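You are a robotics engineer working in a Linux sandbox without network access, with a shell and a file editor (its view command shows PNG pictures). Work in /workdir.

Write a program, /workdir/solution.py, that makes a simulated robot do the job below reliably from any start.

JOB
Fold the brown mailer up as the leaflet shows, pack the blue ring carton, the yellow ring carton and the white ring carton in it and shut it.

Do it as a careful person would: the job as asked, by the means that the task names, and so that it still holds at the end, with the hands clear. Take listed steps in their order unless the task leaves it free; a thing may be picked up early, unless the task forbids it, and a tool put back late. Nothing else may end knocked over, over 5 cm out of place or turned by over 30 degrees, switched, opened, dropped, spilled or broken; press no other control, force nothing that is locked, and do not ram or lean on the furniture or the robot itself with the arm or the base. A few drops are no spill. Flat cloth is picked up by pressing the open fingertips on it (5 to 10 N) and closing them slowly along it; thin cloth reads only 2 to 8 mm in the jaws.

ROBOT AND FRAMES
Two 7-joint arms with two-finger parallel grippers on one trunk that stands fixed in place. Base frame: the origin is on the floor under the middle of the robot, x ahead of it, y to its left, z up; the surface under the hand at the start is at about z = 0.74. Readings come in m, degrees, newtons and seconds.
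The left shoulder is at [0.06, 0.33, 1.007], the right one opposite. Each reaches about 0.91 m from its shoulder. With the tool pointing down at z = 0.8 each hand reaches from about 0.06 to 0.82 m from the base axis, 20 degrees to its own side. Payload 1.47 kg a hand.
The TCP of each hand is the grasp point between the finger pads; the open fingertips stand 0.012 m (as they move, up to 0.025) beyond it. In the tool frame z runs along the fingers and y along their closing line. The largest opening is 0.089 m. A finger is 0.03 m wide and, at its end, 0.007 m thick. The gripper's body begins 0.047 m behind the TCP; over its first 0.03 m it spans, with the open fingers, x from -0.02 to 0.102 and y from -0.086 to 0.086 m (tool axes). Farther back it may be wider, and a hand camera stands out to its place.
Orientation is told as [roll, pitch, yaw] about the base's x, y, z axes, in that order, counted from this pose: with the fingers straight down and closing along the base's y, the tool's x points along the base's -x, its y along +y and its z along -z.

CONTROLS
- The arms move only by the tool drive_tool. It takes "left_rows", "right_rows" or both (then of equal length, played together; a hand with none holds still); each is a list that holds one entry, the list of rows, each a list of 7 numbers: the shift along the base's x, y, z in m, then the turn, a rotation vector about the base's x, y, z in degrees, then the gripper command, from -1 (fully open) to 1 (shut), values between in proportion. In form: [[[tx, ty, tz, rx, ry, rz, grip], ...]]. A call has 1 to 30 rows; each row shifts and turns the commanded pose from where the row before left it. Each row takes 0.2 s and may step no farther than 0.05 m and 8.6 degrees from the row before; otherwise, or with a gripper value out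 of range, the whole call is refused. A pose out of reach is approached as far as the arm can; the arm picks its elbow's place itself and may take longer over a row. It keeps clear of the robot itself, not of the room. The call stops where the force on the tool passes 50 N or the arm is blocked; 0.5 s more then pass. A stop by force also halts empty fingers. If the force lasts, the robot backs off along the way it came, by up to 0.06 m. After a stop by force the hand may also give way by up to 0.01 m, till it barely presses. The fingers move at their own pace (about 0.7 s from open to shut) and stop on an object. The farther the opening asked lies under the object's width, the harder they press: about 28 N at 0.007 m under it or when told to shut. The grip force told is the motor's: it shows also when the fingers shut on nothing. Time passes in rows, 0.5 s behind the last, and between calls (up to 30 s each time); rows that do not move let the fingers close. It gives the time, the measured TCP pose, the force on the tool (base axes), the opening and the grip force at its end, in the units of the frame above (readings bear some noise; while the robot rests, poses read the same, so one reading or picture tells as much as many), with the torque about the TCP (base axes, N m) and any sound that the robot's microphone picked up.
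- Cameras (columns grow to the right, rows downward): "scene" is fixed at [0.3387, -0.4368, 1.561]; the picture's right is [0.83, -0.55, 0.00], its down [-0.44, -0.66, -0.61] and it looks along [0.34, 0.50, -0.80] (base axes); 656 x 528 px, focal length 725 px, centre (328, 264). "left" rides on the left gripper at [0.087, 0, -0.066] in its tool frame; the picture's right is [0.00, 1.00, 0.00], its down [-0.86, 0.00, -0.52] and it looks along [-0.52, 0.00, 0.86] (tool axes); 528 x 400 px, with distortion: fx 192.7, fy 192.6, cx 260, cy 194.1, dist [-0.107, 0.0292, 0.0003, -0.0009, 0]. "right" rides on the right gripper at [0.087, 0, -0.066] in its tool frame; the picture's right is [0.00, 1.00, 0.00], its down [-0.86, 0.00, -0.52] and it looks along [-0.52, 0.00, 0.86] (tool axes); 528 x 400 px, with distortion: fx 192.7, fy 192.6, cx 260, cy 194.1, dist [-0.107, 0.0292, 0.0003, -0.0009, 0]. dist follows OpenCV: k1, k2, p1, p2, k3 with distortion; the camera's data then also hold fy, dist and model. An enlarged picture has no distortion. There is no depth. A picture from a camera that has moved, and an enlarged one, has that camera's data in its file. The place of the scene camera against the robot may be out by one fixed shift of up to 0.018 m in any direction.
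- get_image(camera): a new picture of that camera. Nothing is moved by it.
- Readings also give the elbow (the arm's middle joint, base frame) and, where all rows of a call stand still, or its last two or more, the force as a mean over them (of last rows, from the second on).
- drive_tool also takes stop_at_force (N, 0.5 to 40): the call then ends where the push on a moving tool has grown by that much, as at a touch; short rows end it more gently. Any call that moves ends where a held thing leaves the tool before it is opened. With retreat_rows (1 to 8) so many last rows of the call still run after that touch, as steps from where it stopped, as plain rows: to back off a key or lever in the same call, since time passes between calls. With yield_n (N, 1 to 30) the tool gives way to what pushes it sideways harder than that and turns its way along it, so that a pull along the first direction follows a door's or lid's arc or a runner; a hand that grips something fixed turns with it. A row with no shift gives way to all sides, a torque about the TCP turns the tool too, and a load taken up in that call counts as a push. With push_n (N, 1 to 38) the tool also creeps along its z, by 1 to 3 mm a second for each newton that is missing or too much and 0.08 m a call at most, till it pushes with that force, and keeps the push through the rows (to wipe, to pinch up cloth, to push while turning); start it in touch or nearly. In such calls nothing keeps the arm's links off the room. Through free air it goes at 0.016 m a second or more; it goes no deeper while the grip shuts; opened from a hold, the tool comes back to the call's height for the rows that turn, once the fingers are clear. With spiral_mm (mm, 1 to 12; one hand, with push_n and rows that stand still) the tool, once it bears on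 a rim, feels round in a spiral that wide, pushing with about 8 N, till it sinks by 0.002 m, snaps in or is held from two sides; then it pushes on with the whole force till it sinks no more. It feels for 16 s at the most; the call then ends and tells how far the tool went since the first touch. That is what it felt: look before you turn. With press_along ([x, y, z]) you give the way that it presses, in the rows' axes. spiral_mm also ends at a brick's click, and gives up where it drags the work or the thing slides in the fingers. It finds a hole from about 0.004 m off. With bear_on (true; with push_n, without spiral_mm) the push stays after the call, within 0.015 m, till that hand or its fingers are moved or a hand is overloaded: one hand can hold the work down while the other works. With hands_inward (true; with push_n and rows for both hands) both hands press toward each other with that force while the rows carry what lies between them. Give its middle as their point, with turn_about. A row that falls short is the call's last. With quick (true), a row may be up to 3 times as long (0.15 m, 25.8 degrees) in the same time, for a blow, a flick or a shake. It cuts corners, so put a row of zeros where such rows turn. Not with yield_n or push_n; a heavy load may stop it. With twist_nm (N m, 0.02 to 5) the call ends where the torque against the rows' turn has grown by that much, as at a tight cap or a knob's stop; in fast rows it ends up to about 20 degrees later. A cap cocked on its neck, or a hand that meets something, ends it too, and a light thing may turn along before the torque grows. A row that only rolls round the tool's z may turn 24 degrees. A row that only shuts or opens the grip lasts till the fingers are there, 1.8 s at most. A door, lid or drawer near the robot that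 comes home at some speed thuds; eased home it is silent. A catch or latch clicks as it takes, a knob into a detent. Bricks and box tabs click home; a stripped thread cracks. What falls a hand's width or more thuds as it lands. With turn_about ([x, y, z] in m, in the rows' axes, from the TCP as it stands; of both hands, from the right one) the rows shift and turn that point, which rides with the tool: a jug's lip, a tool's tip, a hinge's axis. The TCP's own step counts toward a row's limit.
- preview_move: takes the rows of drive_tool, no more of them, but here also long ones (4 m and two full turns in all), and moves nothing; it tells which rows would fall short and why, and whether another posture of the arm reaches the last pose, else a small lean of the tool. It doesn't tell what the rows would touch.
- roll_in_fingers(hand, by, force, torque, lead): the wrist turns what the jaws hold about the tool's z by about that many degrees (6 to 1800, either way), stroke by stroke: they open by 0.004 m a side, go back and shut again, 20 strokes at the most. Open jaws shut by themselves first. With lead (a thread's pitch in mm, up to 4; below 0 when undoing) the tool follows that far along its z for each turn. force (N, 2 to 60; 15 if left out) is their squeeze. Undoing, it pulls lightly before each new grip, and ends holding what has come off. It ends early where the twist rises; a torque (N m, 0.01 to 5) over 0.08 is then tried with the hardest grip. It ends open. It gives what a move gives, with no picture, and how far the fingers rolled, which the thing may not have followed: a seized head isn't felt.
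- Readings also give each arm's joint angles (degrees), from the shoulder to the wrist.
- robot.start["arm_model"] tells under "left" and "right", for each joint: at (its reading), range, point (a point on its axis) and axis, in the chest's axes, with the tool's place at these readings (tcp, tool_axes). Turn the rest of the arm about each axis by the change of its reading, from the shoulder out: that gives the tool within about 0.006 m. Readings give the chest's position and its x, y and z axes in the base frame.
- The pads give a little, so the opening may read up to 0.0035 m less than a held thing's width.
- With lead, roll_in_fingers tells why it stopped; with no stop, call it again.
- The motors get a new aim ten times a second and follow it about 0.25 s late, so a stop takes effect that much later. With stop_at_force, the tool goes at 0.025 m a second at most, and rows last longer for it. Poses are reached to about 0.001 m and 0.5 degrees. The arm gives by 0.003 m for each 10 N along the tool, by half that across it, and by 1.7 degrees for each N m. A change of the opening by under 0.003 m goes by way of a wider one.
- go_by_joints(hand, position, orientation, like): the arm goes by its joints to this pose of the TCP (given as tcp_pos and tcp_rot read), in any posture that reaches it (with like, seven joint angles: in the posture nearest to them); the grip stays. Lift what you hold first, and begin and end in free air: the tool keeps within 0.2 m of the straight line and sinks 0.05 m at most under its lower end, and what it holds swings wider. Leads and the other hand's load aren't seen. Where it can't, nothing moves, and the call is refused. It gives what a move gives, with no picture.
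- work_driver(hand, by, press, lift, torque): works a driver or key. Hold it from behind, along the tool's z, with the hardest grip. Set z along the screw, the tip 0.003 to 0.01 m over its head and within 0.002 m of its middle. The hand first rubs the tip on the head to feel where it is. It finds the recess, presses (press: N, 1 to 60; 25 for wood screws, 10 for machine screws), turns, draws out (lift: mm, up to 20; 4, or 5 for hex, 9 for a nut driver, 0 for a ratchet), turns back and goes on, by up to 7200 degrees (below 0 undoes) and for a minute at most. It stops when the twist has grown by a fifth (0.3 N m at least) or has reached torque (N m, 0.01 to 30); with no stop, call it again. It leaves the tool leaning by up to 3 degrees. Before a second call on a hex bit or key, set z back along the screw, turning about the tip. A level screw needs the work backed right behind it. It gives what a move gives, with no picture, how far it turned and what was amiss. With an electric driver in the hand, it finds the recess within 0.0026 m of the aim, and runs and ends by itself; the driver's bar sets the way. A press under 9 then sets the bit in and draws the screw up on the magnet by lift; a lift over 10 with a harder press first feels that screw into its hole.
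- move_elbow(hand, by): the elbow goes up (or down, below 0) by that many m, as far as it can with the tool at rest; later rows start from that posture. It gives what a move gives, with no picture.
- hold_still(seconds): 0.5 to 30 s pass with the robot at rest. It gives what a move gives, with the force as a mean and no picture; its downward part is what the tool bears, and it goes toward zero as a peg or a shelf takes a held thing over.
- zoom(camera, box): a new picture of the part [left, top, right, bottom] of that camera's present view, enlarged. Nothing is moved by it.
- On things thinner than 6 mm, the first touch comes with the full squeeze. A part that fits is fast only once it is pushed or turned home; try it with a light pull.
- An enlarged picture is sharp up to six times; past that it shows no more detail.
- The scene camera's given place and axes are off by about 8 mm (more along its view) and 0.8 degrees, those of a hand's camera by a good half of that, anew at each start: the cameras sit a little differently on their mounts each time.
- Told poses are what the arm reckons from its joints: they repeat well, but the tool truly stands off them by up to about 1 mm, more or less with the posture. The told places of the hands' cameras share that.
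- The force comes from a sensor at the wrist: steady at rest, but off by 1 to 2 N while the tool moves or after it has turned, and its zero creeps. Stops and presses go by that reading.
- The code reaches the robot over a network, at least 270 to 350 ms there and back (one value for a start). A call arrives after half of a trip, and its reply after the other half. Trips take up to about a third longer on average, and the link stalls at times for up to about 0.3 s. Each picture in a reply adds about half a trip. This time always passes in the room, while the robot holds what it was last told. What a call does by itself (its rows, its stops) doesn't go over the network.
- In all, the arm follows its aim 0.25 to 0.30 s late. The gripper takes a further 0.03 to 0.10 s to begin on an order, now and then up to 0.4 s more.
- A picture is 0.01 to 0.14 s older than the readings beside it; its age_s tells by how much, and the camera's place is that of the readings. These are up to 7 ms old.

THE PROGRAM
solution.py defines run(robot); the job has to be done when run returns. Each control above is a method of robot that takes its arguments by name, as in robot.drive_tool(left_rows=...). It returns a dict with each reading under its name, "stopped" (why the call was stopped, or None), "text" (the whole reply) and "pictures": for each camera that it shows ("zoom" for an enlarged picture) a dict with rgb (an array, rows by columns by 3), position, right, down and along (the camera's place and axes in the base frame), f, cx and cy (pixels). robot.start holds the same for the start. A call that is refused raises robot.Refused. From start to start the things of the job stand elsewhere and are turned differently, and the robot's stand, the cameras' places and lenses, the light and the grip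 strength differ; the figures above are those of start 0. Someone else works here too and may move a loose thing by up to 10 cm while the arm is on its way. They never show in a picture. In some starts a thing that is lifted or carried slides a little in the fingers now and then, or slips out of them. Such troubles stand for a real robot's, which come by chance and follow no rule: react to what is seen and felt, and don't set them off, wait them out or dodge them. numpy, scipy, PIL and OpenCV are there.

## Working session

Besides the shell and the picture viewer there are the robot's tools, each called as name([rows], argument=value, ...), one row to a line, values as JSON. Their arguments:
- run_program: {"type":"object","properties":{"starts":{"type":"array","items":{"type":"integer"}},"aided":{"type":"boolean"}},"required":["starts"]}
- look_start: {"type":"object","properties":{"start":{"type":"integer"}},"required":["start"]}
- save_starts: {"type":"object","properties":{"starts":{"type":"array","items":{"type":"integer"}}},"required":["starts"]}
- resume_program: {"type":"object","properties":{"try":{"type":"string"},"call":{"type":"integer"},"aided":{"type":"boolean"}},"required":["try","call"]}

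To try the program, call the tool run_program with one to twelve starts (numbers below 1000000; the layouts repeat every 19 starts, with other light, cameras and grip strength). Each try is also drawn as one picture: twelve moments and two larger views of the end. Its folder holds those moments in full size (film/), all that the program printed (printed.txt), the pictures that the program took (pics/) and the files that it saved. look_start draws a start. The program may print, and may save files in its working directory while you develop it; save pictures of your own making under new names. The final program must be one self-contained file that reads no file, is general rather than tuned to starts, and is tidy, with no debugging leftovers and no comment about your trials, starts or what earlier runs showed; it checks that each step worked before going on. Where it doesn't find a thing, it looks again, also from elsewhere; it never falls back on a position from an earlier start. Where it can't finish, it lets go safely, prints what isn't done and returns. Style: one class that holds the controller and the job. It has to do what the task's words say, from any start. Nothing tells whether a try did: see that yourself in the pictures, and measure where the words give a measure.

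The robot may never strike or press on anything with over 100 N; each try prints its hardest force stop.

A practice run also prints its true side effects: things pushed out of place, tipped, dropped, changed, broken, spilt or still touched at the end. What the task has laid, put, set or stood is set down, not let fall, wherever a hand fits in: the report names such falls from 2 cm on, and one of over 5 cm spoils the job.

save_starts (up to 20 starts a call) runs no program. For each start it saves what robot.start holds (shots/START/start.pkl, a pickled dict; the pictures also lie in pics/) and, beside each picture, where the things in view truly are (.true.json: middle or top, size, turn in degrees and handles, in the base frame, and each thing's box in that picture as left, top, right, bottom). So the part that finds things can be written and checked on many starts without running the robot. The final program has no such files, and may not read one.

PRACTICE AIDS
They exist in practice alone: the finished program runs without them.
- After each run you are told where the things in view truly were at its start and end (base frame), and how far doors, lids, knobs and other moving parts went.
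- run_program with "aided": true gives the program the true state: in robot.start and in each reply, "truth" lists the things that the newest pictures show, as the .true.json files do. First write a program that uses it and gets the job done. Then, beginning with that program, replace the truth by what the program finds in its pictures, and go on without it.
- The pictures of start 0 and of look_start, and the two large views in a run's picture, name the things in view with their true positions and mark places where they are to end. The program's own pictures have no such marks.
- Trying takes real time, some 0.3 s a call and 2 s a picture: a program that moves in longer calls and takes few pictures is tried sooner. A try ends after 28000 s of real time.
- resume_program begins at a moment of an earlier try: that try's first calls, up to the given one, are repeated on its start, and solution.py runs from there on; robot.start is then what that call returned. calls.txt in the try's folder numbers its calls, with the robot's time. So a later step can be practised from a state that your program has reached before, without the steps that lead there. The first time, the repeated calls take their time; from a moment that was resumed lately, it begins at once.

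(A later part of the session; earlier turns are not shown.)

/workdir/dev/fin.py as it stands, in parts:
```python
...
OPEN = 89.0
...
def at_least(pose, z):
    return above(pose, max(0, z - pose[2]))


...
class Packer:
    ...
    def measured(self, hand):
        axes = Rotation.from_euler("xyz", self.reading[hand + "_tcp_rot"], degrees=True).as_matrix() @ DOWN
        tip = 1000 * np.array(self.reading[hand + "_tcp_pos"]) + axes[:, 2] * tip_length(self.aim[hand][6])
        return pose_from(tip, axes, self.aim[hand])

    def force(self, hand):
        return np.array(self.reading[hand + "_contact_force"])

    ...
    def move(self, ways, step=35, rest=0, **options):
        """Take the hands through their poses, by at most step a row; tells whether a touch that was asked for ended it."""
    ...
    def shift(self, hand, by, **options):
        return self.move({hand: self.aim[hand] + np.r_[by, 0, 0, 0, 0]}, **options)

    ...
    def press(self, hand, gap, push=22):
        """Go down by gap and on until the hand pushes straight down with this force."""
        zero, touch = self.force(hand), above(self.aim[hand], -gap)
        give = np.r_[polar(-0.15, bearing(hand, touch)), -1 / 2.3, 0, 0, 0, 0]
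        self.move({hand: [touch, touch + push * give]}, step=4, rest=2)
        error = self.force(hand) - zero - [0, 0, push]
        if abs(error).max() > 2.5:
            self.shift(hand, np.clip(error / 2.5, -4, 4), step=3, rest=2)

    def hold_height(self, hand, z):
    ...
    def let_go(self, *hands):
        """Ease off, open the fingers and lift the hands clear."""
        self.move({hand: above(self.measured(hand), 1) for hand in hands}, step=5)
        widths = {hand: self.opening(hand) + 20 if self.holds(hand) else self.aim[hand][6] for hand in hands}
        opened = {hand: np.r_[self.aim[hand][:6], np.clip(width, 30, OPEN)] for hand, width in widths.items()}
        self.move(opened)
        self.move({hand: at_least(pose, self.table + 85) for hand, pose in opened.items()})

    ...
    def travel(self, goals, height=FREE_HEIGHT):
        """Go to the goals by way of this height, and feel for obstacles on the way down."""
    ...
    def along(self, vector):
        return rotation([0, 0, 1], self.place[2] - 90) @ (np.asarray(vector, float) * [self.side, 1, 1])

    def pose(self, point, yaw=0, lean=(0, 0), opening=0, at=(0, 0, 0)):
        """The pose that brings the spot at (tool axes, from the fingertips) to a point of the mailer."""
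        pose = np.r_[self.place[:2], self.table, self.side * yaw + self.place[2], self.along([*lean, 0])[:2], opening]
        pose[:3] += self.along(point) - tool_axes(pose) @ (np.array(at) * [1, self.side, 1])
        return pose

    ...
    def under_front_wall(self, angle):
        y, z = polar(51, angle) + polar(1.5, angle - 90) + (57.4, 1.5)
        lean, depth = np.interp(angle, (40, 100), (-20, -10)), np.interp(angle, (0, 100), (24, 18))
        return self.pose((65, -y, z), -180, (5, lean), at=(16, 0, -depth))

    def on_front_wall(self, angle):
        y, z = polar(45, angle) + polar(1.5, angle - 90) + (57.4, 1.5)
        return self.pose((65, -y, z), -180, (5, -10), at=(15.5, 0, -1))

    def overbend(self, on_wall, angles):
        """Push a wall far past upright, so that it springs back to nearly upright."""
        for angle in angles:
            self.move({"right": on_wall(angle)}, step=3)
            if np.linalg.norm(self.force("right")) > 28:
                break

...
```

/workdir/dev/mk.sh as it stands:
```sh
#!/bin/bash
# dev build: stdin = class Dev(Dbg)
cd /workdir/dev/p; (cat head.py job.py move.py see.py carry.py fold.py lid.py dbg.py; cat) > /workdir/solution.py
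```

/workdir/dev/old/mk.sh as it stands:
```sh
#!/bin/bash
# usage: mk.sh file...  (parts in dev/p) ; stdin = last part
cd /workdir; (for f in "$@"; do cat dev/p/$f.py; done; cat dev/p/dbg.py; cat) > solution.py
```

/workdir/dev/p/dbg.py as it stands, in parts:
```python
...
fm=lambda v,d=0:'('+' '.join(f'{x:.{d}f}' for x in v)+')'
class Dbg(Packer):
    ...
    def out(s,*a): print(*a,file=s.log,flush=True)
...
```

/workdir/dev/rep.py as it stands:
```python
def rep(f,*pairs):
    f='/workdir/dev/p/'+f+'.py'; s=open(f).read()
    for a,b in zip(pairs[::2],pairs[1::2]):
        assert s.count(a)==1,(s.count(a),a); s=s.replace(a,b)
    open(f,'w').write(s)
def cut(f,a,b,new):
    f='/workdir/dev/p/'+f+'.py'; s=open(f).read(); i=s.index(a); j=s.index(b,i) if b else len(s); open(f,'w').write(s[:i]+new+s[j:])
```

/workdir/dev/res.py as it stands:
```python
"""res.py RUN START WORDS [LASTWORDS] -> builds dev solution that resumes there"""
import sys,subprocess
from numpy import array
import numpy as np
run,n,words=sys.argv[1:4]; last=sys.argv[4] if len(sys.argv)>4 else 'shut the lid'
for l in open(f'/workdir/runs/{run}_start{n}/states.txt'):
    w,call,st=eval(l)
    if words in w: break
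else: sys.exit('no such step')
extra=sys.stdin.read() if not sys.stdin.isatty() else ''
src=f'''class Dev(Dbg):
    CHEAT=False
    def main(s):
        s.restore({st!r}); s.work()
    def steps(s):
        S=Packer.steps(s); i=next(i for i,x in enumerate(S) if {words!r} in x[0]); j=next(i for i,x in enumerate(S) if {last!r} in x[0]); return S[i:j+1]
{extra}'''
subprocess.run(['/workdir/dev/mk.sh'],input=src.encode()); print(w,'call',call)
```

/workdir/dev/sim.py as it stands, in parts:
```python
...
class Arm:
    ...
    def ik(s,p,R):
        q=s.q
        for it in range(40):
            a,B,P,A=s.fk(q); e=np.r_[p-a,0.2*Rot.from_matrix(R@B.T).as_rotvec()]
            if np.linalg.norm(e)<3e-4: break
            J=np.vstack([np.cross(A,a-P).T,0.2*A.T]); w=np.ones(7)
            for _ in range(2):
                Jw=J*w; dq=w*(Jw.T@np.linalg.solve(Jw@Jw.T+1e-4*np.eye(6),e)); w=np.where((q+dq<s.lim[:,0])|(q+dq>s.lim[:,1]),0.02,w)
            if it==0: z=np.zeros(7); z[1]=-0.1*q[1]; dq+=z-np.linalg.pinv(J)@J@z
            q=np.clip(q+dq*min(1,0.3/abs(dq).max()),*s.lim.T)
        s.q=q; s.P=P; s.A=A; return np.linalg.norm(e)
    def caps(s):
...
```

```bash
cd /workdir/runs && for d in 042_start7[6-9] 043_start9[0-2]; do echo $d; awk '/== raise the front wall/{f=1} f{print; n++} n>12{exit}' $d/log.txt | grep -E 'press|wall\+[567]' | cut -c1-150; done
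```

```text
042_start76
95 raise_front_wall+3:press t206 L(-50 16 4)f(-2 -2 18) 
96 raise_front_wall+3:press t207 L(-50 16 4)f(-2 -1 20) 
98 raise_front_wall+5 t212 L(-50 16 4)f(-2 -1 20) R(65 -121 -28)f(0 0 -1) 
99 raise_front_wall+6 t217 L(-51 18 4)f(0 1 18) R(62 -66 32)f(0 -5 1) M(0 3 1)1/0 F=96 
100 raise_front_wall+7:overbend t219 L(-51 18 4)f(0 2 17) R(64 -55 36)f(-1 -5 -2) M(1 6 1)3/0 F=105 B=78 
101 raise_front_wall+7:overbend t221 L(-51 18 4)f(0 2 17) R(64 -40 29)f(0 -4 2) F=129 
102 raise_front_wall+7:overbend t222 L(-51 18 4)f(0 2 16) R(63 -37 27)f(0 -4 4) F=135 Lfe=-1 
042_start77
95 raise_front_wall+3:press t210 L(-50 16 4)f(-5 -1 21) M(-1 -1 1)0/0 
96 raise_front_wall+3:press t211 L(-50 16 4)f(-2 -1 20) 
98 raise_front_wall+5 t218 L(-50 16 4)f(-2 -1 20) R(65 -121 -28)f(0 0 0) 
99 raise_front_wall+6 t224 L(-50 17 4)f(-1 3 18) R(65 -65 31)f(0 -6 0) M(0 2 1)1/0 F=97 
100 raise_front_wall+7:overbend t226 L(-50 17 4)f(-1 3 17) R(67 -53 37)f(0 -4 0) M(0 5 1)3/0 F=108 B=79 
101 raise_front_wall+7:overbend t228 L(-50 17 4)f(-1 3 17) R(65 -39 29)f(0 -3 3) F=132 Lfe=0 
102 raise_front_wall+7:overbend t229 L(-50 17 4)f(-1 3 17) R(65 -37 27)f(1 -5 6) F=136 Lfe=-3 Rfe=-3 
042_start78
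72 raise_front_wall+3:press t167 L(-50 17 4)f(-2 -2 16) 
73 raise_front_wall+3:press t168 L(-50 17 4)f(-2 -2 20) 
75 raise_front_wall+5 t173 L(-50 17 4)f(-1 -2 20) R(64 -121 -28)f(-1 -1 1) 
76 raise_front_wall+6 t178 L(-50 18 4)f(0 1 18) R(62 -66 30)f(-3 -6 2) M(1 2 1)1/0 F=96 
77 raise_front_wall+7:overbend t180 L(-50 18 4)f(0 2 16) R(64 -55 35)f(-2 -6 0) M(2 6 1)3/0 F=105 B=79 
78 raise_front_wall+7:overbend t182 L(-50 18 4)f(0 2 16) R(63 -41 28)f(-2 -5 4) F=129 
79 raise_front_wall+7:overbend t183 L(-50 18 4)f(0 2 16) R(63 -38 26)f(-2 -6 6) F=135 Lfe=-1 Rfe=-1 
042_start79
70 raise_front_wall+3:press t162 L(-49 17 4)f(-1 -2 17) M(0 0 1)1/0 
71 raise_front_wall+3:press t163 L(-49 17 4)f(-1 -3 20) 
73 raise_front_wall+5 t170 L(-50 17 4)f(-1 -2 20) R(66 -121 -28)f(-1 -2 1) 
74 raise_front_wall+6 t176 L(-50 18 4)f(0 1 18) R(63 -66 31)f(0 -7 3) M(0 3 1)2/0 F=95 
75 raise_front_wall+7:overbend t177 L(-50 19 4)f(0 2 17) R(65 -55 35)f(-1 -7 1) M(2 7 1)4/0 F=103 B=78 
76 raise_front_wall+7:overbend t180 L(-50 19 4)f(0 2 16) R(64 -40 29)f(-1 -6 4) F=128 
77 raise_front_wall+7:overbend t181 L(-50 19 4)f(0 2 16) R(64 -37 26)f(0 -6 5) F=135 Lfe=-1 
043_start90
121 raise_front_wall+3:press t280 L(-50 18 4)f(-1 -1 15) 
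122 raise_front_wall+3:press t282 L(-50 18 4)f(-1 -3 20) 
124 raise_front_wall+5 t287 L(-50 18 4)f(-1 -3 19) R(65 -122 -27)f(0 -1 -1) 
125 raise_front_wall+6 t292 L(-50 19 4)f(-1 1 18) R(62 -67 31)f(-1 -6 0) M(0 3 1)1/0 F=96 
126 raise_front_wall+7:overbend t294 L(-50 20 4)f(0 2 17) R(63 -55 36)f(-1 -6 -2) M(1 6 1)3/0 F=106 B=80 
127 raise_front_wall+7:overbend t296 L(-50 20 4)f(0 2 17) R(62 -41 29)f(0 -4 1) F=131 Lfe=0 
128 raise_front_wall+7:overbend t297 L(-50 20 4)f(0 2 17) R(62 -38 27)f(0 -6 4) F=136 Lfe=-2 Rfe=-2 
043_start91
97 raise_front_wall+3:press t221 L(-49 17 4)f(-2 -2 15) M(0 -1 1)-0/0 
98 raise_front_wall+3:press t222 L(-49 17 4)f(-2 -2 20) 
100 raise_front_wall+5 t229 L(-49 17 4)f(-2 -2 20) R(65 -121 -28)f(0 0 0) 
101 raise_front_wall+6 t234 L(-49 18 4)f(-1 0 18) R(63 -66 30)f(1 -6 1) M(0 1 1)2/0 F=96 
102 raise_front_wall+7:overbend t236 L(-49 19 4)f(-1 2 17) R(64 -54 36)f(0 -4 -1) M(1 5 1)4/0 F=106 B=79 
103 raise_front_wall+7:overbend t238 L(-49 19 4)f(-1 2 17) R(64 -39 29)f(0 -4 3) F=130 Lfe=0 
104 raise_front_wall+7:overbend t240 L(-49 19 4)f(-1 2 17) R(64 -37 26)f(1 -5 6) F=136 Lfe=-2 Rfe=-2 
043_start92
81 raise_front_wall+3:press t177 L(-50 16 4)f(-1 -3 18) 
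82 raise_front_wall+3:press t178 L(-50 16 4)f(-1 -2 21) 
84 raise_front_wall+5 t185 L(-50 16 4)f(-1 -2 21) R(65 -120 -26)f(1 0 0) 
85 raise_front_wall+6 t190 L(-50 17 4)f(-1 -1 20) R(64 -65 31)f(2 -6 1) M(1 3 1)1/0 F=99 
86 raise_front_wall+7:overbend t192 L(-50 18 4)f(-1 1 20) R(65 -55 36)f(1 -5 0) M(1 4 1)2/0 F=110 B=79 
87 raise_front_wall+7:overbend t194 L(-50 18 4)f(-1 1 19) R(65 -40 28)f(1 -5 2) F=134 Lfe=0 
88 raise_front_wall+7:overbend t195 L(-50 18 4)f(-1 1 19) R(64 -38 27)f(3 -7 5) F=138 Lfe=-5 Rfe=-5 
```

```bash
cd /workdir/dev && python res.py 043 103 "raise the front wall" "raise the front wall" <<'EOF'
    def raise_front_wall(self):
        self.travel({"left": self.pose((-50, 2, 9), 0, (0, -6), OPEN, at=(14, 0, 0))}, height=70)
        self.press("left", 6)
        self.travel({"right": self.pose((65, -135, 60), -180, (5, -10))}, height=60)
        self.move({"right": [self.pose(point, -180, (5, -20)) for point in ((65, -134, 8), (65, -121, -27))]}, step=12)
        for angle in range(0, 101, 10):
            self.move({"right": self.under_front_wall(angle)}, step=5)
            self.out('   ',angle,fm(self.measured('left')-self.aim['left'],1),fm(self.reading['left_moment'],2))
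        self.overbend(self.on_front_wall, (120, 140, 146))
EOF
```

```text
raise the front wall call 109
```

resume_program(try="043_start103", call=109, aided=true)

```text
start 103: the program ran to its end; ended at 289 s after 20 calls; force stops 0; side effects: mailer is still touched; mailer front is still touched; mailer left side is still touched; picture: runs/044_start103/film.png
truly, at the start (base frame, m): brown mailer middle [0.675, -0.036, 0.741], turned 52.0 degrees; blue ring carton middle [0.593, 0.309, 0.754], turned 45.0 degrees; brown mailer inside top [0.672, -0.033, 0.743], turned 52.0 degrees; yellow ring carton middle [0.771, 0.264, 0.754], turned 45.0 degrees; white ring carton middle [0.58, -0.287, 0.754], turned 145.0 degrees; brown mailer tuck flap middle [0.48, 0.118, 0.741], turned to -0.0 degrees (shut 90.0, open 0.0); brown mailer lid middle [0.543, 0.069, 0.741], turned to -0.0 degrees (shut 90.0, open 0.0); brown mailer right lid wing middle [0.607, 0.152, 0.741], turned to 0.0 degrees (shut 90.0, open 0.0); brown mailer left lid wing middle [0.477, -0.012, 0.741], turned to 0.0 degrees (shut 90.0, open 0.0); brown mailer back wall middle [0.608, 0.017, 0.741], turned to -0.0 degrees (shut 90.0, open 0.0); brown mailer left inner wall middle [0.56, -0.181, 0.741], turned to 0.0 degrees (shut 90.0, open 0.0); brown mailer left back ear middle [0.536, -0.076, 0.741], turned to 0.0 degrees (shut 90.0, open 0.0); brown mailer left wall top middle [0.579, -0.157, 0.741], turned to 0.0 degrees (shut 90.0, open 0.0); brown mailer right back ear middle [0.682, 0.108, 0.741], turned to 0.0 degrees (shut 90.0, open 0.0); brown mailer left outer wall middle [0.598, -0.133, 0.741], turned to -0.0 degrees (shut 90.0, open 0.0); brown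 mailer left front ear middle [0.667, -0.18, 0.741], turned to -0.0 degrees (shut 90.0, open 0.0)
truly, at the end (base frame, m): brown mailer middle [0.58, 0.013, 0.741], turned -79.0 degrees; blue ring carton middle [0.549, 0.392, 0.754], turned 0.0 degrees; brown mailer inside top [0.584, 0.013, 0.743], turned -79.0 degrees; yellow ring carton middle [0.549, 0.483, 0.754], turned 0.0 degrees; white ring carton middle [0.548, -0.369, 0.754], turned 180.0 degrees; brown mailer front wall middle [0.533, 0.004, 0.767], turned to 109.8 degrees (shut 90.0, open 0.0); brown mailer left outer wall middle [0.557, 0.134, 0.741], turned to 0.0 degrees (shut 90.0, open 0.0); brown mailer right front ear middle [0.555, -0.112, 0.766], turned to 0.0 degrees (shut 90.0, open 0.0); brown mailer back wall middle [0.643, 0.025, 0.768], turned to 77.1 degrees (shut 90.0, open 0.0); brown mailer left front ear middle [0.511, 0.119, 0.766], turned to 1.3 degrees (shut 90.0, open 0.0); brown mailer left back ear middle [0.623, 0.141, 0.766], turned to -6.6 degrees (shut 90.0, open 0.0); brown mailer left wall top middle [0.551, 0.164, 0.742], turned to 0.0 degrees (shut 90.0, open 0.0); brown mailer right outer wall middle [0.604, -0.109, 0.742], turned to 0.0 degrees (shut 90.0, open 0.0); brown mailer right wall top middle [0.61, -0.139, 0.742], turned to 0.0 degrees (shut 90.0, open 0.0); brown mailer left inner wall middle [0.546, 0.194, 0.742], turned to -0.0 degrees (shut 90.0, open 0.0); brown mailer lid middle [0.671, 0.03, 0.846], turned to -10.7 degrees (shut 90.0, open 0.0)
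truly, parts that move: brown mailer tuck flap turns from 90 (shut) to 0 (open) degrees: -0 at the start, -0 to -0 on the way, 0 at the end; brown mailer lid turns from 90 (shut) to 0 (open) degrees: -0 at the start, -32.8 to 7.4 on the way, -10.7 at the end; brown mailer right lid wing turns from 90 (shut) to 0 (open) degrees: 0 at the start, 0 to 14.4 on the way, 8.7 at the end; brown mailer left lid wing turns from 90 (shut) to 0 (open) degrees: 0 at the start, 0 to 0 on the way, 0 at the end; brown mailer back wall turns from 90 (shut) to 0 (open) degrees: -0 at the start, -0.3 to 143.6 on the way, 77.1 at the end; brown mailer left inner wall turns from 90 (shut) to 0 (open) degrees: 0 at the start, 0 to 0 on the way, -0 at the end; brown mailer left back ear turns from 90 (shut) to 0 (open) degrees: 0 at the start, -6.6 to 0.1 on the way, -6.6 at the end; brown mailer left wall top turns from 90 (shut) to 0 (open) degrees: 0 at the start, 0 to 0.1 on the way, 0 at the end
The mailer is packed and shut.
```

```bash
cd /workdir/dev && cat ../runs/044_start103/log.txt | cut -c1-170; for d in 042_start76 042_start77 043_start92 043_start103; do grep -E 'raise_back_wall\+(9|10|11|12|13)' ../runs/$d/log.txt | cut -c1-140 | sed -n '3,8p'; echo; done
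```

```text
== raise the front wall 0
1 raise_front_wall+1:travel t255 L(-50 17 70)f(-1 -1 -1) M(1 0 1)-1/0 F=1 B=79 lid=-11 Lfe=1 Lbe=-7 Rbe=-7 Rw=9 b(549 392 754 90 0) y(549 483 754 90 0) w(548 -369 754 270
2 raise_front_wall+1:travel t259 L(-50 17 11)f(0 0 0) 
3 raise_front_wall+2:press t261 L(-49 17 4)f(0 -1 12) 
4 raise_front_wall+2:press t263 L(-49 17 4)f(-1 -1 19) 
5 raise_front_wall+3:travel t266 L(-49 17 4)f(-2 -1 19) R(65 -134 60)f(0 -1 -1) 
6 raise_front_wall+4 t269 L(-49 17 4)f(-2 -2 19) R(65 -121 -27)f(1 -1 0) 
7 raise_front_wall+6 t270 L(-49 17 4)f(-1 -1 18) R(64 -117 -29)f(2 -5 -1) M(1 1 1)0/0 
    0 (5.0 -2.0 12.7 0.2 -0.1 0.2 0.0) (0.22 0.22 0.07)
8 raise_front_wall+6 t272 L(-49 18 4)f(-1 -1 18) R(64 -117 -21)f(2 -3 -3) F=8 
    10 (5.1 -2.0 12.6 0.2 -0.1 0.2 0.0) (0.17 0.26 0.08)
9 raise_front_wall+6 t273 L(-49 18 4)f(-1 -1 18) R(64 -115 -13)f(1 -4 -4) M(2 2 1)0/0 F=12 
    20 (5.8 -2.6 12.6 0.5 -0.4 0.0 0.0) (0.09 0.22 0.34)
10 raise_front_wall+6 t274 L(-49 19 3)f(-1 1 17) R(65 -112 -5)f(2 -5 -4) M(2 6 1)2/0 F=15 B=78 
    30 (6.5 -2.5 12.3 0.5 -0.5 0.1 0.0) (0.04 0.24 0.28)
11 raise_front_wall+6 t276 L(-49 19 3)f(0 2 16) R(65 -109 3)f(3 -6 -4) M(3 7 1)3/0 F=22 
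    40 (6.7 -2.7 12.2 0.5 -0.6 0.2 0.0) (0.05 0.17 0.29)
12 raise_front_wall+6 t277 L(-49 19 3)f(-1 3 16) R(65 -104 10)f(4 -6 -3) M(3 9 1)4/0 F=29 
    50 (7.0 -2.3 12.0 0.4 -0.7 0.1 0.0) (0.02 0.20 0.23)
13 raise_front_wall+6 t278 L(-49 20 3)f(-1 4 16) R(66 -97 17)f(4 -7 -2) M(3 11 1)5/0 F=36 
    60 (7.4 -2.1 11.9 0.3 -0.7 0.1 0.0) (0.03 0.17 0.18)
14 raise_front_wall+6 t280 L(-50 20 3)f(-1 4 14) R(65 -89 23)f(3 -6 -1) M(2 14 1)6/0 F=44 
    70 (7.5 -1.7 11.6 0.2 -0.7 0.1 0.0) (0.05 0.13 0.11)
15 raise_front_wall+6 t281 L(-50 20 3)f(-1 4 15) R(64 -81 27)f(4 -6 0) M(2 15 1)7/0 F=53 
    80 (7.4 -1.4 11.4 0.2 -0.7 0.1 0.0) (0.13 0.16 0.11)
16 raise_front_wall+6 t282 L(-50 20 3)f(-1 4 14) R(63 -73 30)f(1 -6 1) F=62 
    90 (7.4 -1.4 11.4 0.2 -0.7 0.1 0.0) (0.06 0.16 0.09)
17 raise_front_wall+6 t284 L(-50 20 2)f(-1 4 14) R(63 -64 31)f(1 -4 0) M(2 16 1)7/0 F=72 
    100 (7.4 -1.5 11.3 0.2 -0.7 0.1 0.0) (0.09 0.14 0.09)
18 raise_front_wall+8:overbend t285 L(-50 20 2)f(-1 4 14) R(65 -53 35)f(1 -5 -3) M(3 18 1)9/0 F=80 B=77 
19 raise_front_wall+8:overbend t288 L(-50 20 2)f(0 4 14) R(63 -40 30)f(1 -6 3) F=102 
20 raise_front_wall+8:overbend t289 L(-50 20 2)f(0 4 13) R(64 -37 26)f(0 -5 4) F=110 
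20 END t289 L(-50 20 2)f(0 4 13) R(64 -37 26)f(0 -5 4) 
FOLDS {'F': 110, 'B': 77, 'lid': -11, 'tuck': 0, 'Lfe': 1, 'Lbe': -7, 'Lo': 0, 'Lt': 0, 'Li': 0, 'Lw': 0, 'Rfe': 0, 'Rbe': -7, 'Ro': 0, 'Rt': 0, 'Ri': 0, 'Rw': 9}
75 raise_back_wall+10:travel t161 L(-15 -23 30)f(0 0 0) M(-1 -3 18)-1/10 
76 raise_back_wall+11:press t164 L(-15 -21 10)f(-1 2 19) M(-1 -1 2)0/0 F=1 B=13 lid=7 Rw=15 
77 raise_back_wall+11:press t165 L(-15 -21 10)f(-1 -1 22) 
79 raise_back_wall+12 t175 L(-15 -21 10)f(-1 -1 22) R(99 7 118)f(0 2 0) M(-1 -1 1)0/0 B=115 Rw=12 
80 raise_back_wall+13 t178 L(-17 -20 10)f(-3 0 23) R(68 51 45)f(0 2 2) M(-3 0 1)1/0 B=121 lid=0 Rw=9 

76 raise_back_wall+10:travel t165 L(-16 -24 30)f(0 0 0) 
77 raise_back_wall+11:press t168 L(-15 -23 10)f(-2 1 24) M(1 -3 2)0/0 F=1 B=13 lid=7 Lfe=1 Rw=14 
79 raise_back_wall+12 t178 L(-15 -23 10)f(-2 1 23) R(101 7 118)f(0 1 0) M(1 -3 1)0/0 B=115 Rw=13 
80 raise_back_wall+13 t181 L(-16 -23 10)f(-4 2 26) R(69 52 44)f(0 1 2) M(-1 -3 1)1/0 B=118 lid=1 Rw=9 

61 raise_back_wall+10:travel t132 L(-15 -22 31)f(0 0 0) 
62 raise_back_wall+11:press t135 L(-15 -21 10)f(-1 1 17) M(1 0 3)0/1 F=2 B=13 lid=6 Lfe=1 Rw=14 
63 raise_back_wall+11:press t136 L(-15 -20 10)f(-1 1 21) M(1 0 2)0/0 B=14 Rw=15 
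65 raise_back_wall+12 t146 L(-15 -21 10)f(-1 0 21) R(100 7 118)f(1 0 1) M(1 0 1)0/0 B=116 Rw=12 
66 raise_back_wall+13 t149 L(-17 -20 10)f(-4 0 22) R(68 51 45)f(0 1 3) M(-2 0 1)2/0 B=122 lid=-1 Rw=9 

92 raise_back_wall+10:travel t214 L(-15 -23 30)f(0 0 1) 
93 raise_back_wall+11:press t217 L(-15 -21 11)f(0 1 16) M(-1 -2 4)-0/2 F=2 B=12 lid=6 Rw=12 
94 raise_back_wall+11:press t218 L(-15 -21 10)f(0 -1 19) M(-1 -2 2)-0/0 B=14 lid=7 Rw=14 
96 raise_back_wall+12 t228 L(-15 -21 10)f(-1 -1 18) R(100 7 118)f(1 1 -2) M(-1 -2 1)-0/0 B=114 lid=6 Rw=12 
97 raise_back_wall+13 t232 L(-16 -21 10)f(-3 -1 20) R(68 52 45)f(0 2 1) M(-3 -1 1)1/0 F=1 B=118 lid=1 Rw=9 
```

View /workdir/runs/044_start103/film.png

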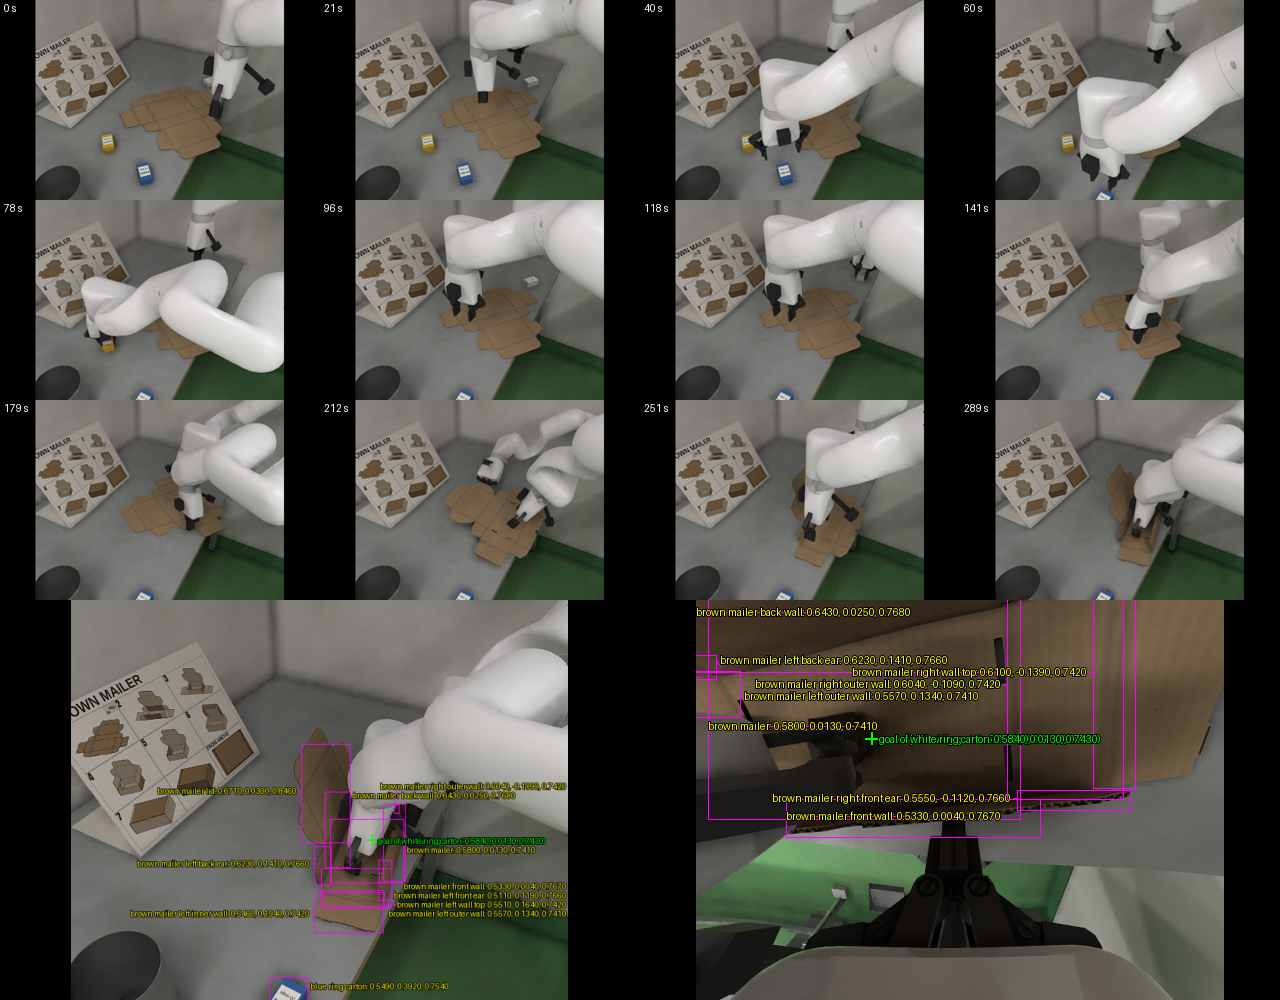

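```bash
cd /workdir/dev && python res.py 043 103 "raise the front wall" "raise the front wall" <<'EOF'
    def raise_front_wall(self):
        self.travel({"left": self.pose((-50, 2, 9), 0, (1, -6), OPEN, at=(14, 0, 0))}, height=70)
        self.press("left", 6, 30)
        self.travel({"right": self.pose((65, -135, 60), -180, (5, -10))}, height=60)
        self.move({"right": [self.pose(point, -180, (5, -20)) for point in ((65, -134, 8), (65, -121, -27))]}, step=12)
        for angle in range(0, 101, 10):
            self.move({"right": self.under_front_wall(angle)}, step=5)
            self.out('   ',angle,fm(self.measured('left')-self.aim['left'],1),fm(self.reading['left_moment'],2))
        self.overbend(self.on_front_wall, (120, 140, 146))
        self.move({"right": [self.on_front_wall(angle) for angle in (135, 120, 100, 80, 60)]}, step=12)
        self.shift("right", self.along((0, -15, 40)))
        self.let_go("left")
EOF
```

```text
raise the front wall call 109
```

resume_program(try="043_start103", call=109, aided=true)

```text
start 103: the program ran to its end; ended at 297 s after 25 calls; force stops 0; side effects: none; picture: runs/045_start103/film.png
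truly, at the start (base frame, m): brown mailer middle [0.675, -0.036, 0.741], turned 52.0 degrees; blue ring carton middle [0.593, 0.309, 0.754], turned 45.0 degrees; brown mailer inside top [0.672, -0.033, 0.743], turned 52.0 degrees; yellow ring carton middle [0.771, 0.264, 0.754], turned 45.0 degrees; white ring carton middle [0.58, -0.287, 0.754], turned 145.0 degrees; brown mailer tuck flap middle [0.48, 0.118, 0.741], turned to -0.0 degrees (shut 90.0, open 0.0); brown mailer lid middle [0.543, 0.069, 0.741], turned to -0.0 degrees (shut 90.0, open 0.0); brown mailer right lid wing middle [0.607, 0.152, 0.741], turned to 0.0 degrees (shut 90.0, open 0.0); brown mailer left lid wing middle [0.477, -0.012, 0.741], turned to 0.0 degrees (shut 90.0, open 0.0); brown mailer back wall middle [0.608, 0.017, 0.741], turned to -0.0 degrees (shut 90.0, open 0.0); brown mailer left inner wall middle [0.56, -0.181, 0.741], turned to 0.0 degrees (shut 90.0, open 0.0); brown mailer left back ear middle [0.536, -0.076, 0.741], turned to 0.0 degrees (shut 90.0, open 0.0); brown mailer left wall top middle [0.579, -0.157, 0.741], turned to 0.0 degrees (shut 90.0, open 0.0); brown mailer right back ear middle [0.682, 0.108, 0.741], turned to 0.0 degrees (shut 90.0, open 0.0); brown mailer left outer wall middle [0.598, -0.133, 0.741], turned to -0.0 degrees (shut 90.0, open 0.0); brown mailer left front ear middle [0.667, -0.18, 0.741], turned to -0.0 degrees (shut 90.0, open 0.0)
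truly, at the end (base frame, m): brown mailer middle [0.565, 0.014, 0.741], turned -87.0 degrees; blue ring carton middle [0.549, 0.392, 0.754], turned 0.0 degrees; brown mailer inside top [0.569, 0.015, 0.743], turned -87.0 degrees; yellow ring carton middle [0.549, 0.483, 0.754], turned 0.0 degrees; white ring carton middle [0.548, -0.369, 0.754], turned 180.0 degrees; brown mailer lid middle [0.655, 0.018, 0.847], turned to -10.7 degrees (shut 90.0, open 0.0); brown mailer left lid wing middle [0.65, 0.123, 0.848], turned to 0.0 degrees (shut 90.0, open 0.0); brown mailer back wall middle [0.628, 0.017, 0.769], turned to 78.4 degrees (shut 90.0, open 0.0); brown mailer right front ear middle [0.505, -0.106, 0.767], turned to -0.6 degrees (shut 90.0, open 0.0); brown mailer front wall middle [0.5, 0.012, 0.768], turned to 74.6 degrees (shut 90.0, open 0.0); brown mailer left back ear middle [0.625, 0.135, 0.767], turned to -6.6 degrees (shut 90.0, open 0.0); brown mailer left outer wall middle [0.559, 0.138, 0.742], turned to 0.0 degrees (shut 90.0, open 0.0); brown mailer left front ear middle [0.495, 0.129, 0.767], turned to -0.6 degrees (shut 90.0, open 0.0); brown mailer tuck flap middle [0.685, 0.02, 0.921], turned to 0.0 degrees (shut 90.0, open 0.0); brown mailer left wall top middle [0.558, 0.169, 0.742], turned to 0.0 degrees (shut 90.0, open 0.0); brown mailer right outer wall middle [0.57, -0.109, 0.742], turned to 0.0 degrees (shut 90.0, open 0.0)
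truly, parts that move: brown mailer tuck flap turns from 90 (shut) to 0 (open) degrees: -0 at the start, -0 to -0 on the way, 0 at the end; brown mailer lid turns from 90 (shut) to 0 (open) degrees: -0 at the start, -10.7 to -0 on the way, -10.7 at the end; brown mailer right lid wing turns from 90 (shut) to 0 (open) degrees: 0 at the start, 0 to 8.7 on the way, 8.7 at the end; brown mailer left lid wing turns from 90 (shut) to 0 (open) degrees: 0 at the start, 0 to 0 on the way, 0 at the end; brown mailer back wall turns from 90 (shut) to 0 (open) degrees: -0 at the start, -0 to 78.9 on the way, 78.4 at the end; brown mailer left inner wall turns from 90 (shut) to 0 (open) degrees: 0 at the start, 0 to 0 on the way, -0 at the end; brown mailer left back ear turns from 90 (shut) to 0 (open) degrees: 0 at the start, -6.6 to 0 on the way, -6.6 at the end; brown mailer left wall top turns from 90 (shut) to 0 (open) degrees: 0 at the start, 0 to 0 on the way, 0 at the end
The mailer is packed and shut.
```

```bash
cd /workdir/dev && cat ../runs/045_start103/log.txt | cut -c1-150
```

```text
== raise the front wall 0
1 raise_front_wall+1:travel t254 L(-49 17 70)f(-1 -1 -1) M(1 0 1)-1/0 F=1 B=79 lid=-11 Lfe=1 Lbe=-7 Rbe=-7 Rw=9 b(549 392 754 90 0) y(549 483 754 90 0
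2 raise_front_wall+1:travel t258 L(-50 17 10)f(0 0 -1) 
3 raise_front_wall+2:press t260 L(-48 17 4)f(0 -2 18) 
4 raise_front_wall+2:press t262 L(-48 17 3)f(-1 -2 24) 
5 raise_front_wall+3:travel t265 L(-48 17 3)f(-1 -2 24) R(65 -134 60)f(1 -1 -1) 
6 raise_front_wall+4 t268 L(-48 17 3)f(-1 -2 24) R(65 -120 -28)f(1 -1 -1) 
7 raise_front_wall+6 t269 L(-48 17 3)f(-1 -2 24) R(64 -118 -29)f(2 -6 -1) 
    0 (6.0 -4.3 16.0 -0.1 -0.5 0.4 0.0) (0.08 0.28 -0.01)
8 raise_front_wall+6 t270 L(-48 17 3)f(-1 -2 24) R(64 -117 -21)f(1 -4 -4) M(1 1 1)0/0 F=9 
    10 (6.1 -4.3 16.0 0.0 -0.5 0.4 0.0) (0.11 0.29 0.06)
9 raise_front_wall+6 t272 L(-48 18 3)f(0 -1 23) R(64 -116 -13)f(2 -5 -4) F=14 
    20 (6.7 -4.6 15.9 0.3 -0.5 0.4 0.0) (0.15 0.27 0.20)
10 raise_front_wall+6 t273 L(-48 18 3)f(0 0 23) R(65 -113 -4)f(2 -5 -4) M(1 2 1)0/0 F=23 
    30 (7.0 -4.5 16.0 0.5 -0.6 0.4 0.0) (0.08 0.26 0.28)
11 raise_front_wall+6 t274 L(-48 18 3)f(0 0 22) R(65 -108 4)f(2 -7 -3) F=33 
    40 (7.1 -4.4 16.0 0.6 -0.6 0.4 0.0) (0.10 0.30 0.33)
12 raise_front_wall+6 t276 L(-48 18 3)f(0 0 22) R(64 -103 12)f(3 -6 -1) F=43 
    50 (7.2 -4.4 16.0 0.6 -0.6 0.4 0.0) (0.13 0.25 0.34)
13 raise_front_wall+6 t277 L(-48 18 3)f(0 0 23) R(64 -97 18)f(3 -6 -1) F=52 
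    60 (7.2 -4.3 16.0 0.6 -0.6 0.4 0.0) (0.08 0.29 0.33)
14 raise_front_wall+6 t278 L(-48 18 3)f(0 0 23) R(64 -88 24)f(2 -5 -1) F=64 
    70 (7.2 -4.3 16.0 0.6 -0.6 0.4 0.0) (0.07 0.28 0.31)
15 raise_front_wall+6 t280 L(-48 19 3)f(0 0 22) R(64 -81 28)f(2 -5 -1) F=73 
    80 (7.3 -4.3 16.1 0.6 -0.6 0.4 0.0) (0.06 0.25 0.30)
16 raise_front_wall+6 t281 L(-48 19 3)f(0 0 22) R(63 -75 29)f(2 -7 0) M(1 3 1)0/0 F=82 
    90 (7.3 -4.3 16.1 0.6 -0.6 0.4 0.0) (0.11 0.28 0.33)
17 raise_front_wall+6 t282 L(-48 19 3)f(0 1 22) R(63 -65 30)f(2 -6 0) F=98 
    100 (7.3 -4.3 16.1 0.6 -0.6 0.4 0.0) (0.05 0.28 0.30)
18 raise_front_wall+8:overbend t284 L(-48 19 3)f(0 0 22) R(64 -54 36)f(0 -6 -1) M(1 3 1)1/0 F=113 
19 raise_front_wall+8:overbend t286 L(-48 19 3)f(0 1 22) R(64 -41 28)f(2 -7 2) F=135 Lfe=-2 Rfe=-1 
20 raise_front_wall+8:overbend t288 L(-48 19 3)f(0 1 22) R(64 -38 26)f(2 -9 5) F=140 Lfe=-9 Rfe=-9 
21 raise_front_wall+9 t291 L(-48 19 3)f(0 1 22) R(64 -96 35)f(1 0 -1) F=75 Lfe=-1 Rfe=-1 
22 raise_front_wall+10:shift t292 L(-48 19 3)f(0 1 22) R(65 -112 75)f(1 -1 0) 
23 raise_front_wall+11:let_go t294 L(-48 19 4)f(0 0 2) M(2 3 1)1/0 
24 raise_front_wall+11:let_go t295 L(-48 19 4)f(-1 0 2) 
25 raise_front_wall+11:let_go t296 L(-48 19 84)f(0 0 0) 
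25 END t296 L(-48 19 84)f(0 0 0) R(64 -111 75)f(1 -1 -1) 
FOLDS {'F': 75, 'B': 78, 'lid': -11, 'tuck': 0, 'Lfe': -1, 'Lbe': -7, 'Lo': 0, 'Lt': 0, 'Li': 0, 'Lw': 0, 'Rfe': -1, 'Rbe': -7, 'Ro': 0, 'Rt': 0, 'Ri'
```

```bash
cd /workdir/dev && python - <<'EOF'
from rep import *
rep('move','''        error = self.force(hand) - zero - [0, 0, push]
        if abs(error).max() > 2.5:
            self.shift(hand, np.clip(error / 2.5, -4, 4), step=3, rest=2)
''','''        for _ in range(2):
            error = self.force(hand) - zero - [0, 0, push]
            if abs(error).max() > 2.5:
                self.shift(hand, np.clip(error / 2.5, -4, 4), step=3, rest=2)
''')
rep('fold','''        self.travel({"left": self.pose((-50, 2, 9), 0, (0, -6), OPEN, at=(14, 0, 0))}, height=70)
        self.press("left", 6)
        self.travel({"right": self.pose((65, -135, 60), -180, (5, -10))}, height=60)
        self.move({"right": [self.pose(point, -180, (5, -20)) for point in ((65, -134, 8), (65, -121, -27))]}, step=12)
        self.move({"right": [self.under_front_wall(angle) for angle in range(0, 101, 10)]}, step=5)
        self.overbend(self.on_front_wall, (120, 140, 146))
''','''        overhangs = self.under_front_wall(20)[0] < self.edge - 20
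        lowest = self.table + (-40 if overhangs else 9)
        self.travel({"left": self.pose((-50, 2, 9), 0, (1, -6), OPEN, at=(14, 0, 0))}, height=70)
        self.press("left", 6, 27)
        self.travel({"right": self.pose((65, -135, 60), -180, (5, -10))}, height=60)
        self.move({"right": [at_least(self.pose((65, y, z), -180, (5, -20)), lowest) for y, z in ((-134, 8), (-121, -27))]}, step=12)
        self.move({"right": [at_least(self.under_front_wall(angle), lowest) for angle in range(0, 101, 10)]}, step=5)
        self.overbend(self.on_front_wall, (120, 138, 144))
''')
EOF
awk '/== shut the lid/{f=1} f{print; n++} n>60{exit}' ../runs/043_start89/log.txt | grep -v '^  fit' | cut -c1-170; echo; awk '/== shut the lid/{f=1} f{print; n++} n>22{exit}' ../runs/043_start88/log.txt | cut -c1-170
```

```text
== shut the lid 382
383 shut_lid+3:travel t823 R(202 -21 155)f(0 0 0)w30.1 M(-1 0 1)1/0 
385 shut_lid+3:travel t829 R(214 100 90)f(0 1 0)w79.5 
386 shut_lid+3:travel t832 R(213 100 43)f(0 0 0)w79.5 
387 shut_lid+4:travel t833 L(-200 -39 155)f(0 0 0)w41.9 
389 shut_lid+4:travel t838 L(-160 121 187)f(0 -2 2)w30.1 
390 shut_lid+5 t840 L(-11 121 187)f(0 -1 1)w30.1 
391 shut_lid+6 t846 L(-10 -37 128)f(-1 -2 3)w30.1 lid=46 tuck=68 
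392 shut_lid+8 t849 R(8 76 32)f(-1 0 0)w79.5 B=91 
393 shut_lid+10 t850 L(-10 -30 118)f(0 -4 3)w40.8 M(0 1 1)1/0 tuck=85 
394 shut_lid+10 t852 L(-10 -21 112)f(0 -5 4)w50.4 M(0 4 1)-1/0 lid=49 tuck=92 b(571 44 757 -3 0) y(567 -51 757 -4 0) w(533 -3 757 176 0) 
395 shut_lid+10 t853 L(-10 -15 106)f(0 -5 4)w61.1 M(0 5 1)-1/0 lid=52 tuck=98 Rw=88 
396 shut_lid+10 t855 L(-10 -14 93)f(-1 -5 4)w71.5 lid=60 
397 shut_lid+10 t856 L(-9 -18 79)f(-1 -6 6)w71.5 M(1 5 1)-1/0 lid=64 tuck=96 
398 shut_lid+12 t858 L(-9 -14 76)f(0 -3 15)w71.2 M(1 6 1)-1/0 tuck=100 
399 shut_lid+12 t859 L(-10 -25 68)f(1 -2 5)w86.7 M(0 5 1)-1/0 F=86 lid=75 tuck=61 Lw=88 
400 shut_lid+12 t861 L(-10 -26 58)f(0 -2 4)w86.4 lid=82 tuck=56 
401 shut_lid+12 t862 L(-10 -25 58)f(-1 -2 12)w68.8 F=90 lid=83 tuck=67 
402 shut_lid+13:let_go t863 L(-10 -27 60)f(0 -3 3)w66.4 R(9 76 33)f(0 1 0)w79.5 
403 shut_lid+13:let_go t864 L(-10 -27 60)f(0 -3 3)w66.4 R(9 76 33)f(0 1 0)w79.5 
405 shut_lid+13:let_go t867 L(-10 -26 84)f(0 -4 2)w65.9 R(10 75 80)f(0 -1 -1)w79.5 M(1 6 1)-2/0 lid=71 tuck=64  <in row 2 (left hand): the held thing left the tool; the c
405 shut_lid+13:let_go t867 L(-10 -26 84)f(0 -4 2)w65.9 R(10 75 80)f(0 -1 -1)w79.5 
406 confirm+3:inspect t869 L(-201 -40 155)f(0 -2 1)w65.6 M(-3 10 1)-6/0 lid=50 tuck=56 b(580 46 757 -9 0) y(568 -49 757 -9 0) w(537 3 757 171 0) 
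408 confirm+3:inspect t875 L(-201 -40 155)f(0 -1 -1)w65.6 R(202 -21 151)f(0 0 0)w79.5 
  fold ('lid', 0) 55 true 49.5
TROUBLE the lid stands at only 55 degrees
412 <lambda>+0:let_go t877 L(-191 -71 157)f(0 -1 -1)w65.6 R(206 -9 152)f(0 0 0)w79.5 M(-1 -1 1)-0/0 
413 <lambda>+0:let_go t878 L(-191 -71 156)f(0 0 -1)w65.6 R(206 -9 152)f(0 0 0)w79.5 
414 <lambda>+0:let_go t879 L(-191 -71 156)f(0 0 -1)w65.6 R(206 -9 152)f(0 0 0)w79.5 
415 inspect+2:travel t881 L(-192 -61 155)f(0 0 0)w65.6 R(203 1 156)f(0 0 0)w79.5 
418 shut_lid+3:travel t884 R(215 101 89)f(0 0 0)w79.5 M(-1 -1 1)0/0 
419 shut_lid+3:travel t887 R(214 100 42)f(0 0 0)w79.5 
420 shut_lid+4:travel t888 L(-193 -61 155)f(0 -1 0)w65.6 
422 shut_lid+4:travel t893 L(-160 121 187)f(0 -2 1)w29.6 
423 shut_lid+5 t895 L(-11 121 187)f(0 -1 1)w29.6 
424 shut_lid+6 t900 L(-10 -37 127)f(0 -2 1)w29.6 lid=51 
425 shut_lid+8 t904 R(10 77 33)f(0 0 0)w79.5 
426 shut_lid+10 t906 L(-11 -30 117)f(0 -4 2)w40.0 M(0 5 1)-2/0 lid=55 tuck=64 b(587 44 757 -11 0) w(543 1 757 169 0) 
427 shut_lid+10 t907 L(-10 -21 111)f(0 -6 3)w51.2 M(0 6 1)-2/0 tuck=79 
428 shut_lid+10 t908 L(-10 -15 105)f(-1 -7 3)w61.6 lid=59 tuck=91 
429 shut_lid+10 t910 L(-10 -14 91)f(0 -7 3)w72.0 lid=67 tuck=89 
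430 shut_lid+10 t912 L(-11 -17 76)f(-2 -6 2)w71.5 lid=75 tuck=87 
431 shut_lid+12 t913 L(-10 -18 68)f(-1 -6 6)w68.0 M(0 7 1)-2/0 lid=76 tuck=83 
432 shut_lid+12 t915 L(-11 -25 67)f(-1 0 3)w87.2 M(1 4 1)-2/0 tuck=58 
433 shut_lid+12 t916 L(-10 -27 57)f(0 -2 5)w86.7 M(1 4 1)-1/0 lid=84 tuck=56 Rw=89 
434 shut_lid+12 t918 L(-10 -27 57)f(-1 -4 13)w68.5 M(1 3 1)-1/0 F=91 tuck=64 b(584 44 757 -10 0) w(540 1 757 170 0) 
436 shut_lid+13:let_go t921 L(-10 -26 60)f(0 -5 3)w66.9 R(11 77 34)f(1 2 -1)w79.5 M(1 6 1)-2/0 tuck=60 b(587 43 757 -11 0) w(543 0 757 169 0)  <in row 2 (left hand): the 
436 shut_lid+13:let_go t921 L(-10 -26 60)f(0 -5 3)w66.9 R(11 77 34)f(1 2 -1)w79.5 
437 shut_lid+13:let_go t922 L(-10 -26 60)f(0 -5 3)w66.9 R(11 77 34)f(1 2 -1)w79.5 
438 shut_lid+13:let_go t923 L(-10 -25 86)f(1 -2 1)w66.4 R(10 76 85)f(0 0 0)w79.5 M(1 7 1)-2/0 lid=71 
439 confirm+3:inspect t925 L(-194 -60 155)f(1 -2 1)w65.9 M(-1 7 1)-4/0 lid=52 tuck=56 Rw=88 b(590 44 757 -13 0) w(544 3 757 167 0) 
441 confirm+3:inspect t931 L(-193 -61 155)f(0 0 -1)w65.9 R(202 2 155)f(0 0 0)w79.5 
  fold ('lid', 0) 55 true 52.1
TROUBLE the lid stands at only 55 degrees
445 <lambda>+0:let_go t934 L(-188 -82 156)f(0 -1 -1)w65.9 R(202 7 156)f(0 0 0)w79.5 M(-1 -1 1)-0/0 
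446 <lambda>+0:let_go t934 L(-188 -82 156)f(0 -1 -1)w65.9 R(202 7 156)f(0 0 0)w79.5 
447 <lambda>+0:let_go t936 L(-188 -82 156)f(-1 -1 -1)w65.9 R(202 7 156)f(0 0 0)w79.5 
448 inspect+2:travel t938 L(-190 -74 155)f(0 -1 0)w65.9 R(202 15 156)f(0 0 0)w79.5 

== shut the lid 402
403 shut_lid+3:travel t874 R(203 -32 155)f(0 1 -1)w29.5 M(2 0 1)-1/0 
405 shut_lid+3:travel t881 R(213 100 89)f(-1 0 -2)w79.9 
406 shut_lid+3:travel t884 R(214 100 43)f(0 0 0)w79.9 
407 shut_lid+4:travel t885 L(-200 -28 155)f(0 0 0)w41.9 
409 shut_lid+4:travel t890 L(-160 121 186)f(0 0 0)w30.1 
410 shut_lid+5 t892 L(-10 121 186)f(0 0 0)w30.1 
411 shut_lid+6 t898 L(-10 -37 128)f(0 0 2)w30.1 lid=46 tuck=68 
412 shut_lid+8 t901 R(9 76 34)f(0 0 0)w79.9 B=91 
413 shut_lid+10 t902 L(-10 -30 119)f(-1 -2 2)w40.3 tuck=86 
414 shut_lid+10 t904 L(-11 -21 112)f(-1 -3 3)w50.0 M(2 4 1)-2/0 lid=49 tuck=94 b(527 50 757 179 0) 
415 shut_lid+10 t906 L(-11 -15 105)f(-1 -4 3)w60.8 lid=52 tuck=101 
416 shut_lid+10 t907 L(-11 -14 92)f(-2 -4 2)w70.7 lid=60 
417 shut_lid+10 t909 L(-10 -17 78)f(0 -3 4)w70.7 lid=64 
418 shut_lid+12 t911 L(-9 -16 71)f(0 -1 8)w67.7 lid=70 tuck=103 
419 shut_lid+12 t912 L(-10 -24 69)f(0 3 3)w86.8 M(2 1 1)-1/0 tuck=102 b(524 50 757 179 0) 
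420 shut_lid+12 t914 L(-10 -25 58)f(-2 0 5)w86.8 lid=81 tuck=97 
421 shut_lid+12 t916 L(-9 -27 57)f(0 0 9)w68.0 M(4 0 1)-1/0 lid=85 tuck=94 y(525 -48 757 1 0) w(489 0 757 1 0) 
422 shut_lid+13:let_go t917 L(-9 -28 58)f(0 -1 1)w66.1 R(9 75 34)f(0 0 0)w79.9 
423 shut_lid+13:let_go t918 L(-9 -28 58)f(-1 -1 0)w65.5 R(9 75 34)f(0 0 0)w79.9 
425 shut_lid+13:let_go t921 L(-10 -28 83)f(0 0 0)w66.1 R(10 73 80)f(0 0 0)w79.9 M(4 -1 1)-2/0  <in row 2 (left hand): the held thing left the tool; the commanded pose is 
425 shut_lid+13:let_go t921 L(-10 -28 83)f(0 0 0)w66.1 R(10 73 80)f(0 0 0)w79.9 
426 confirm+3:inspect t923 L(-202 -29 153)f(0 0 0)w66.1 
```

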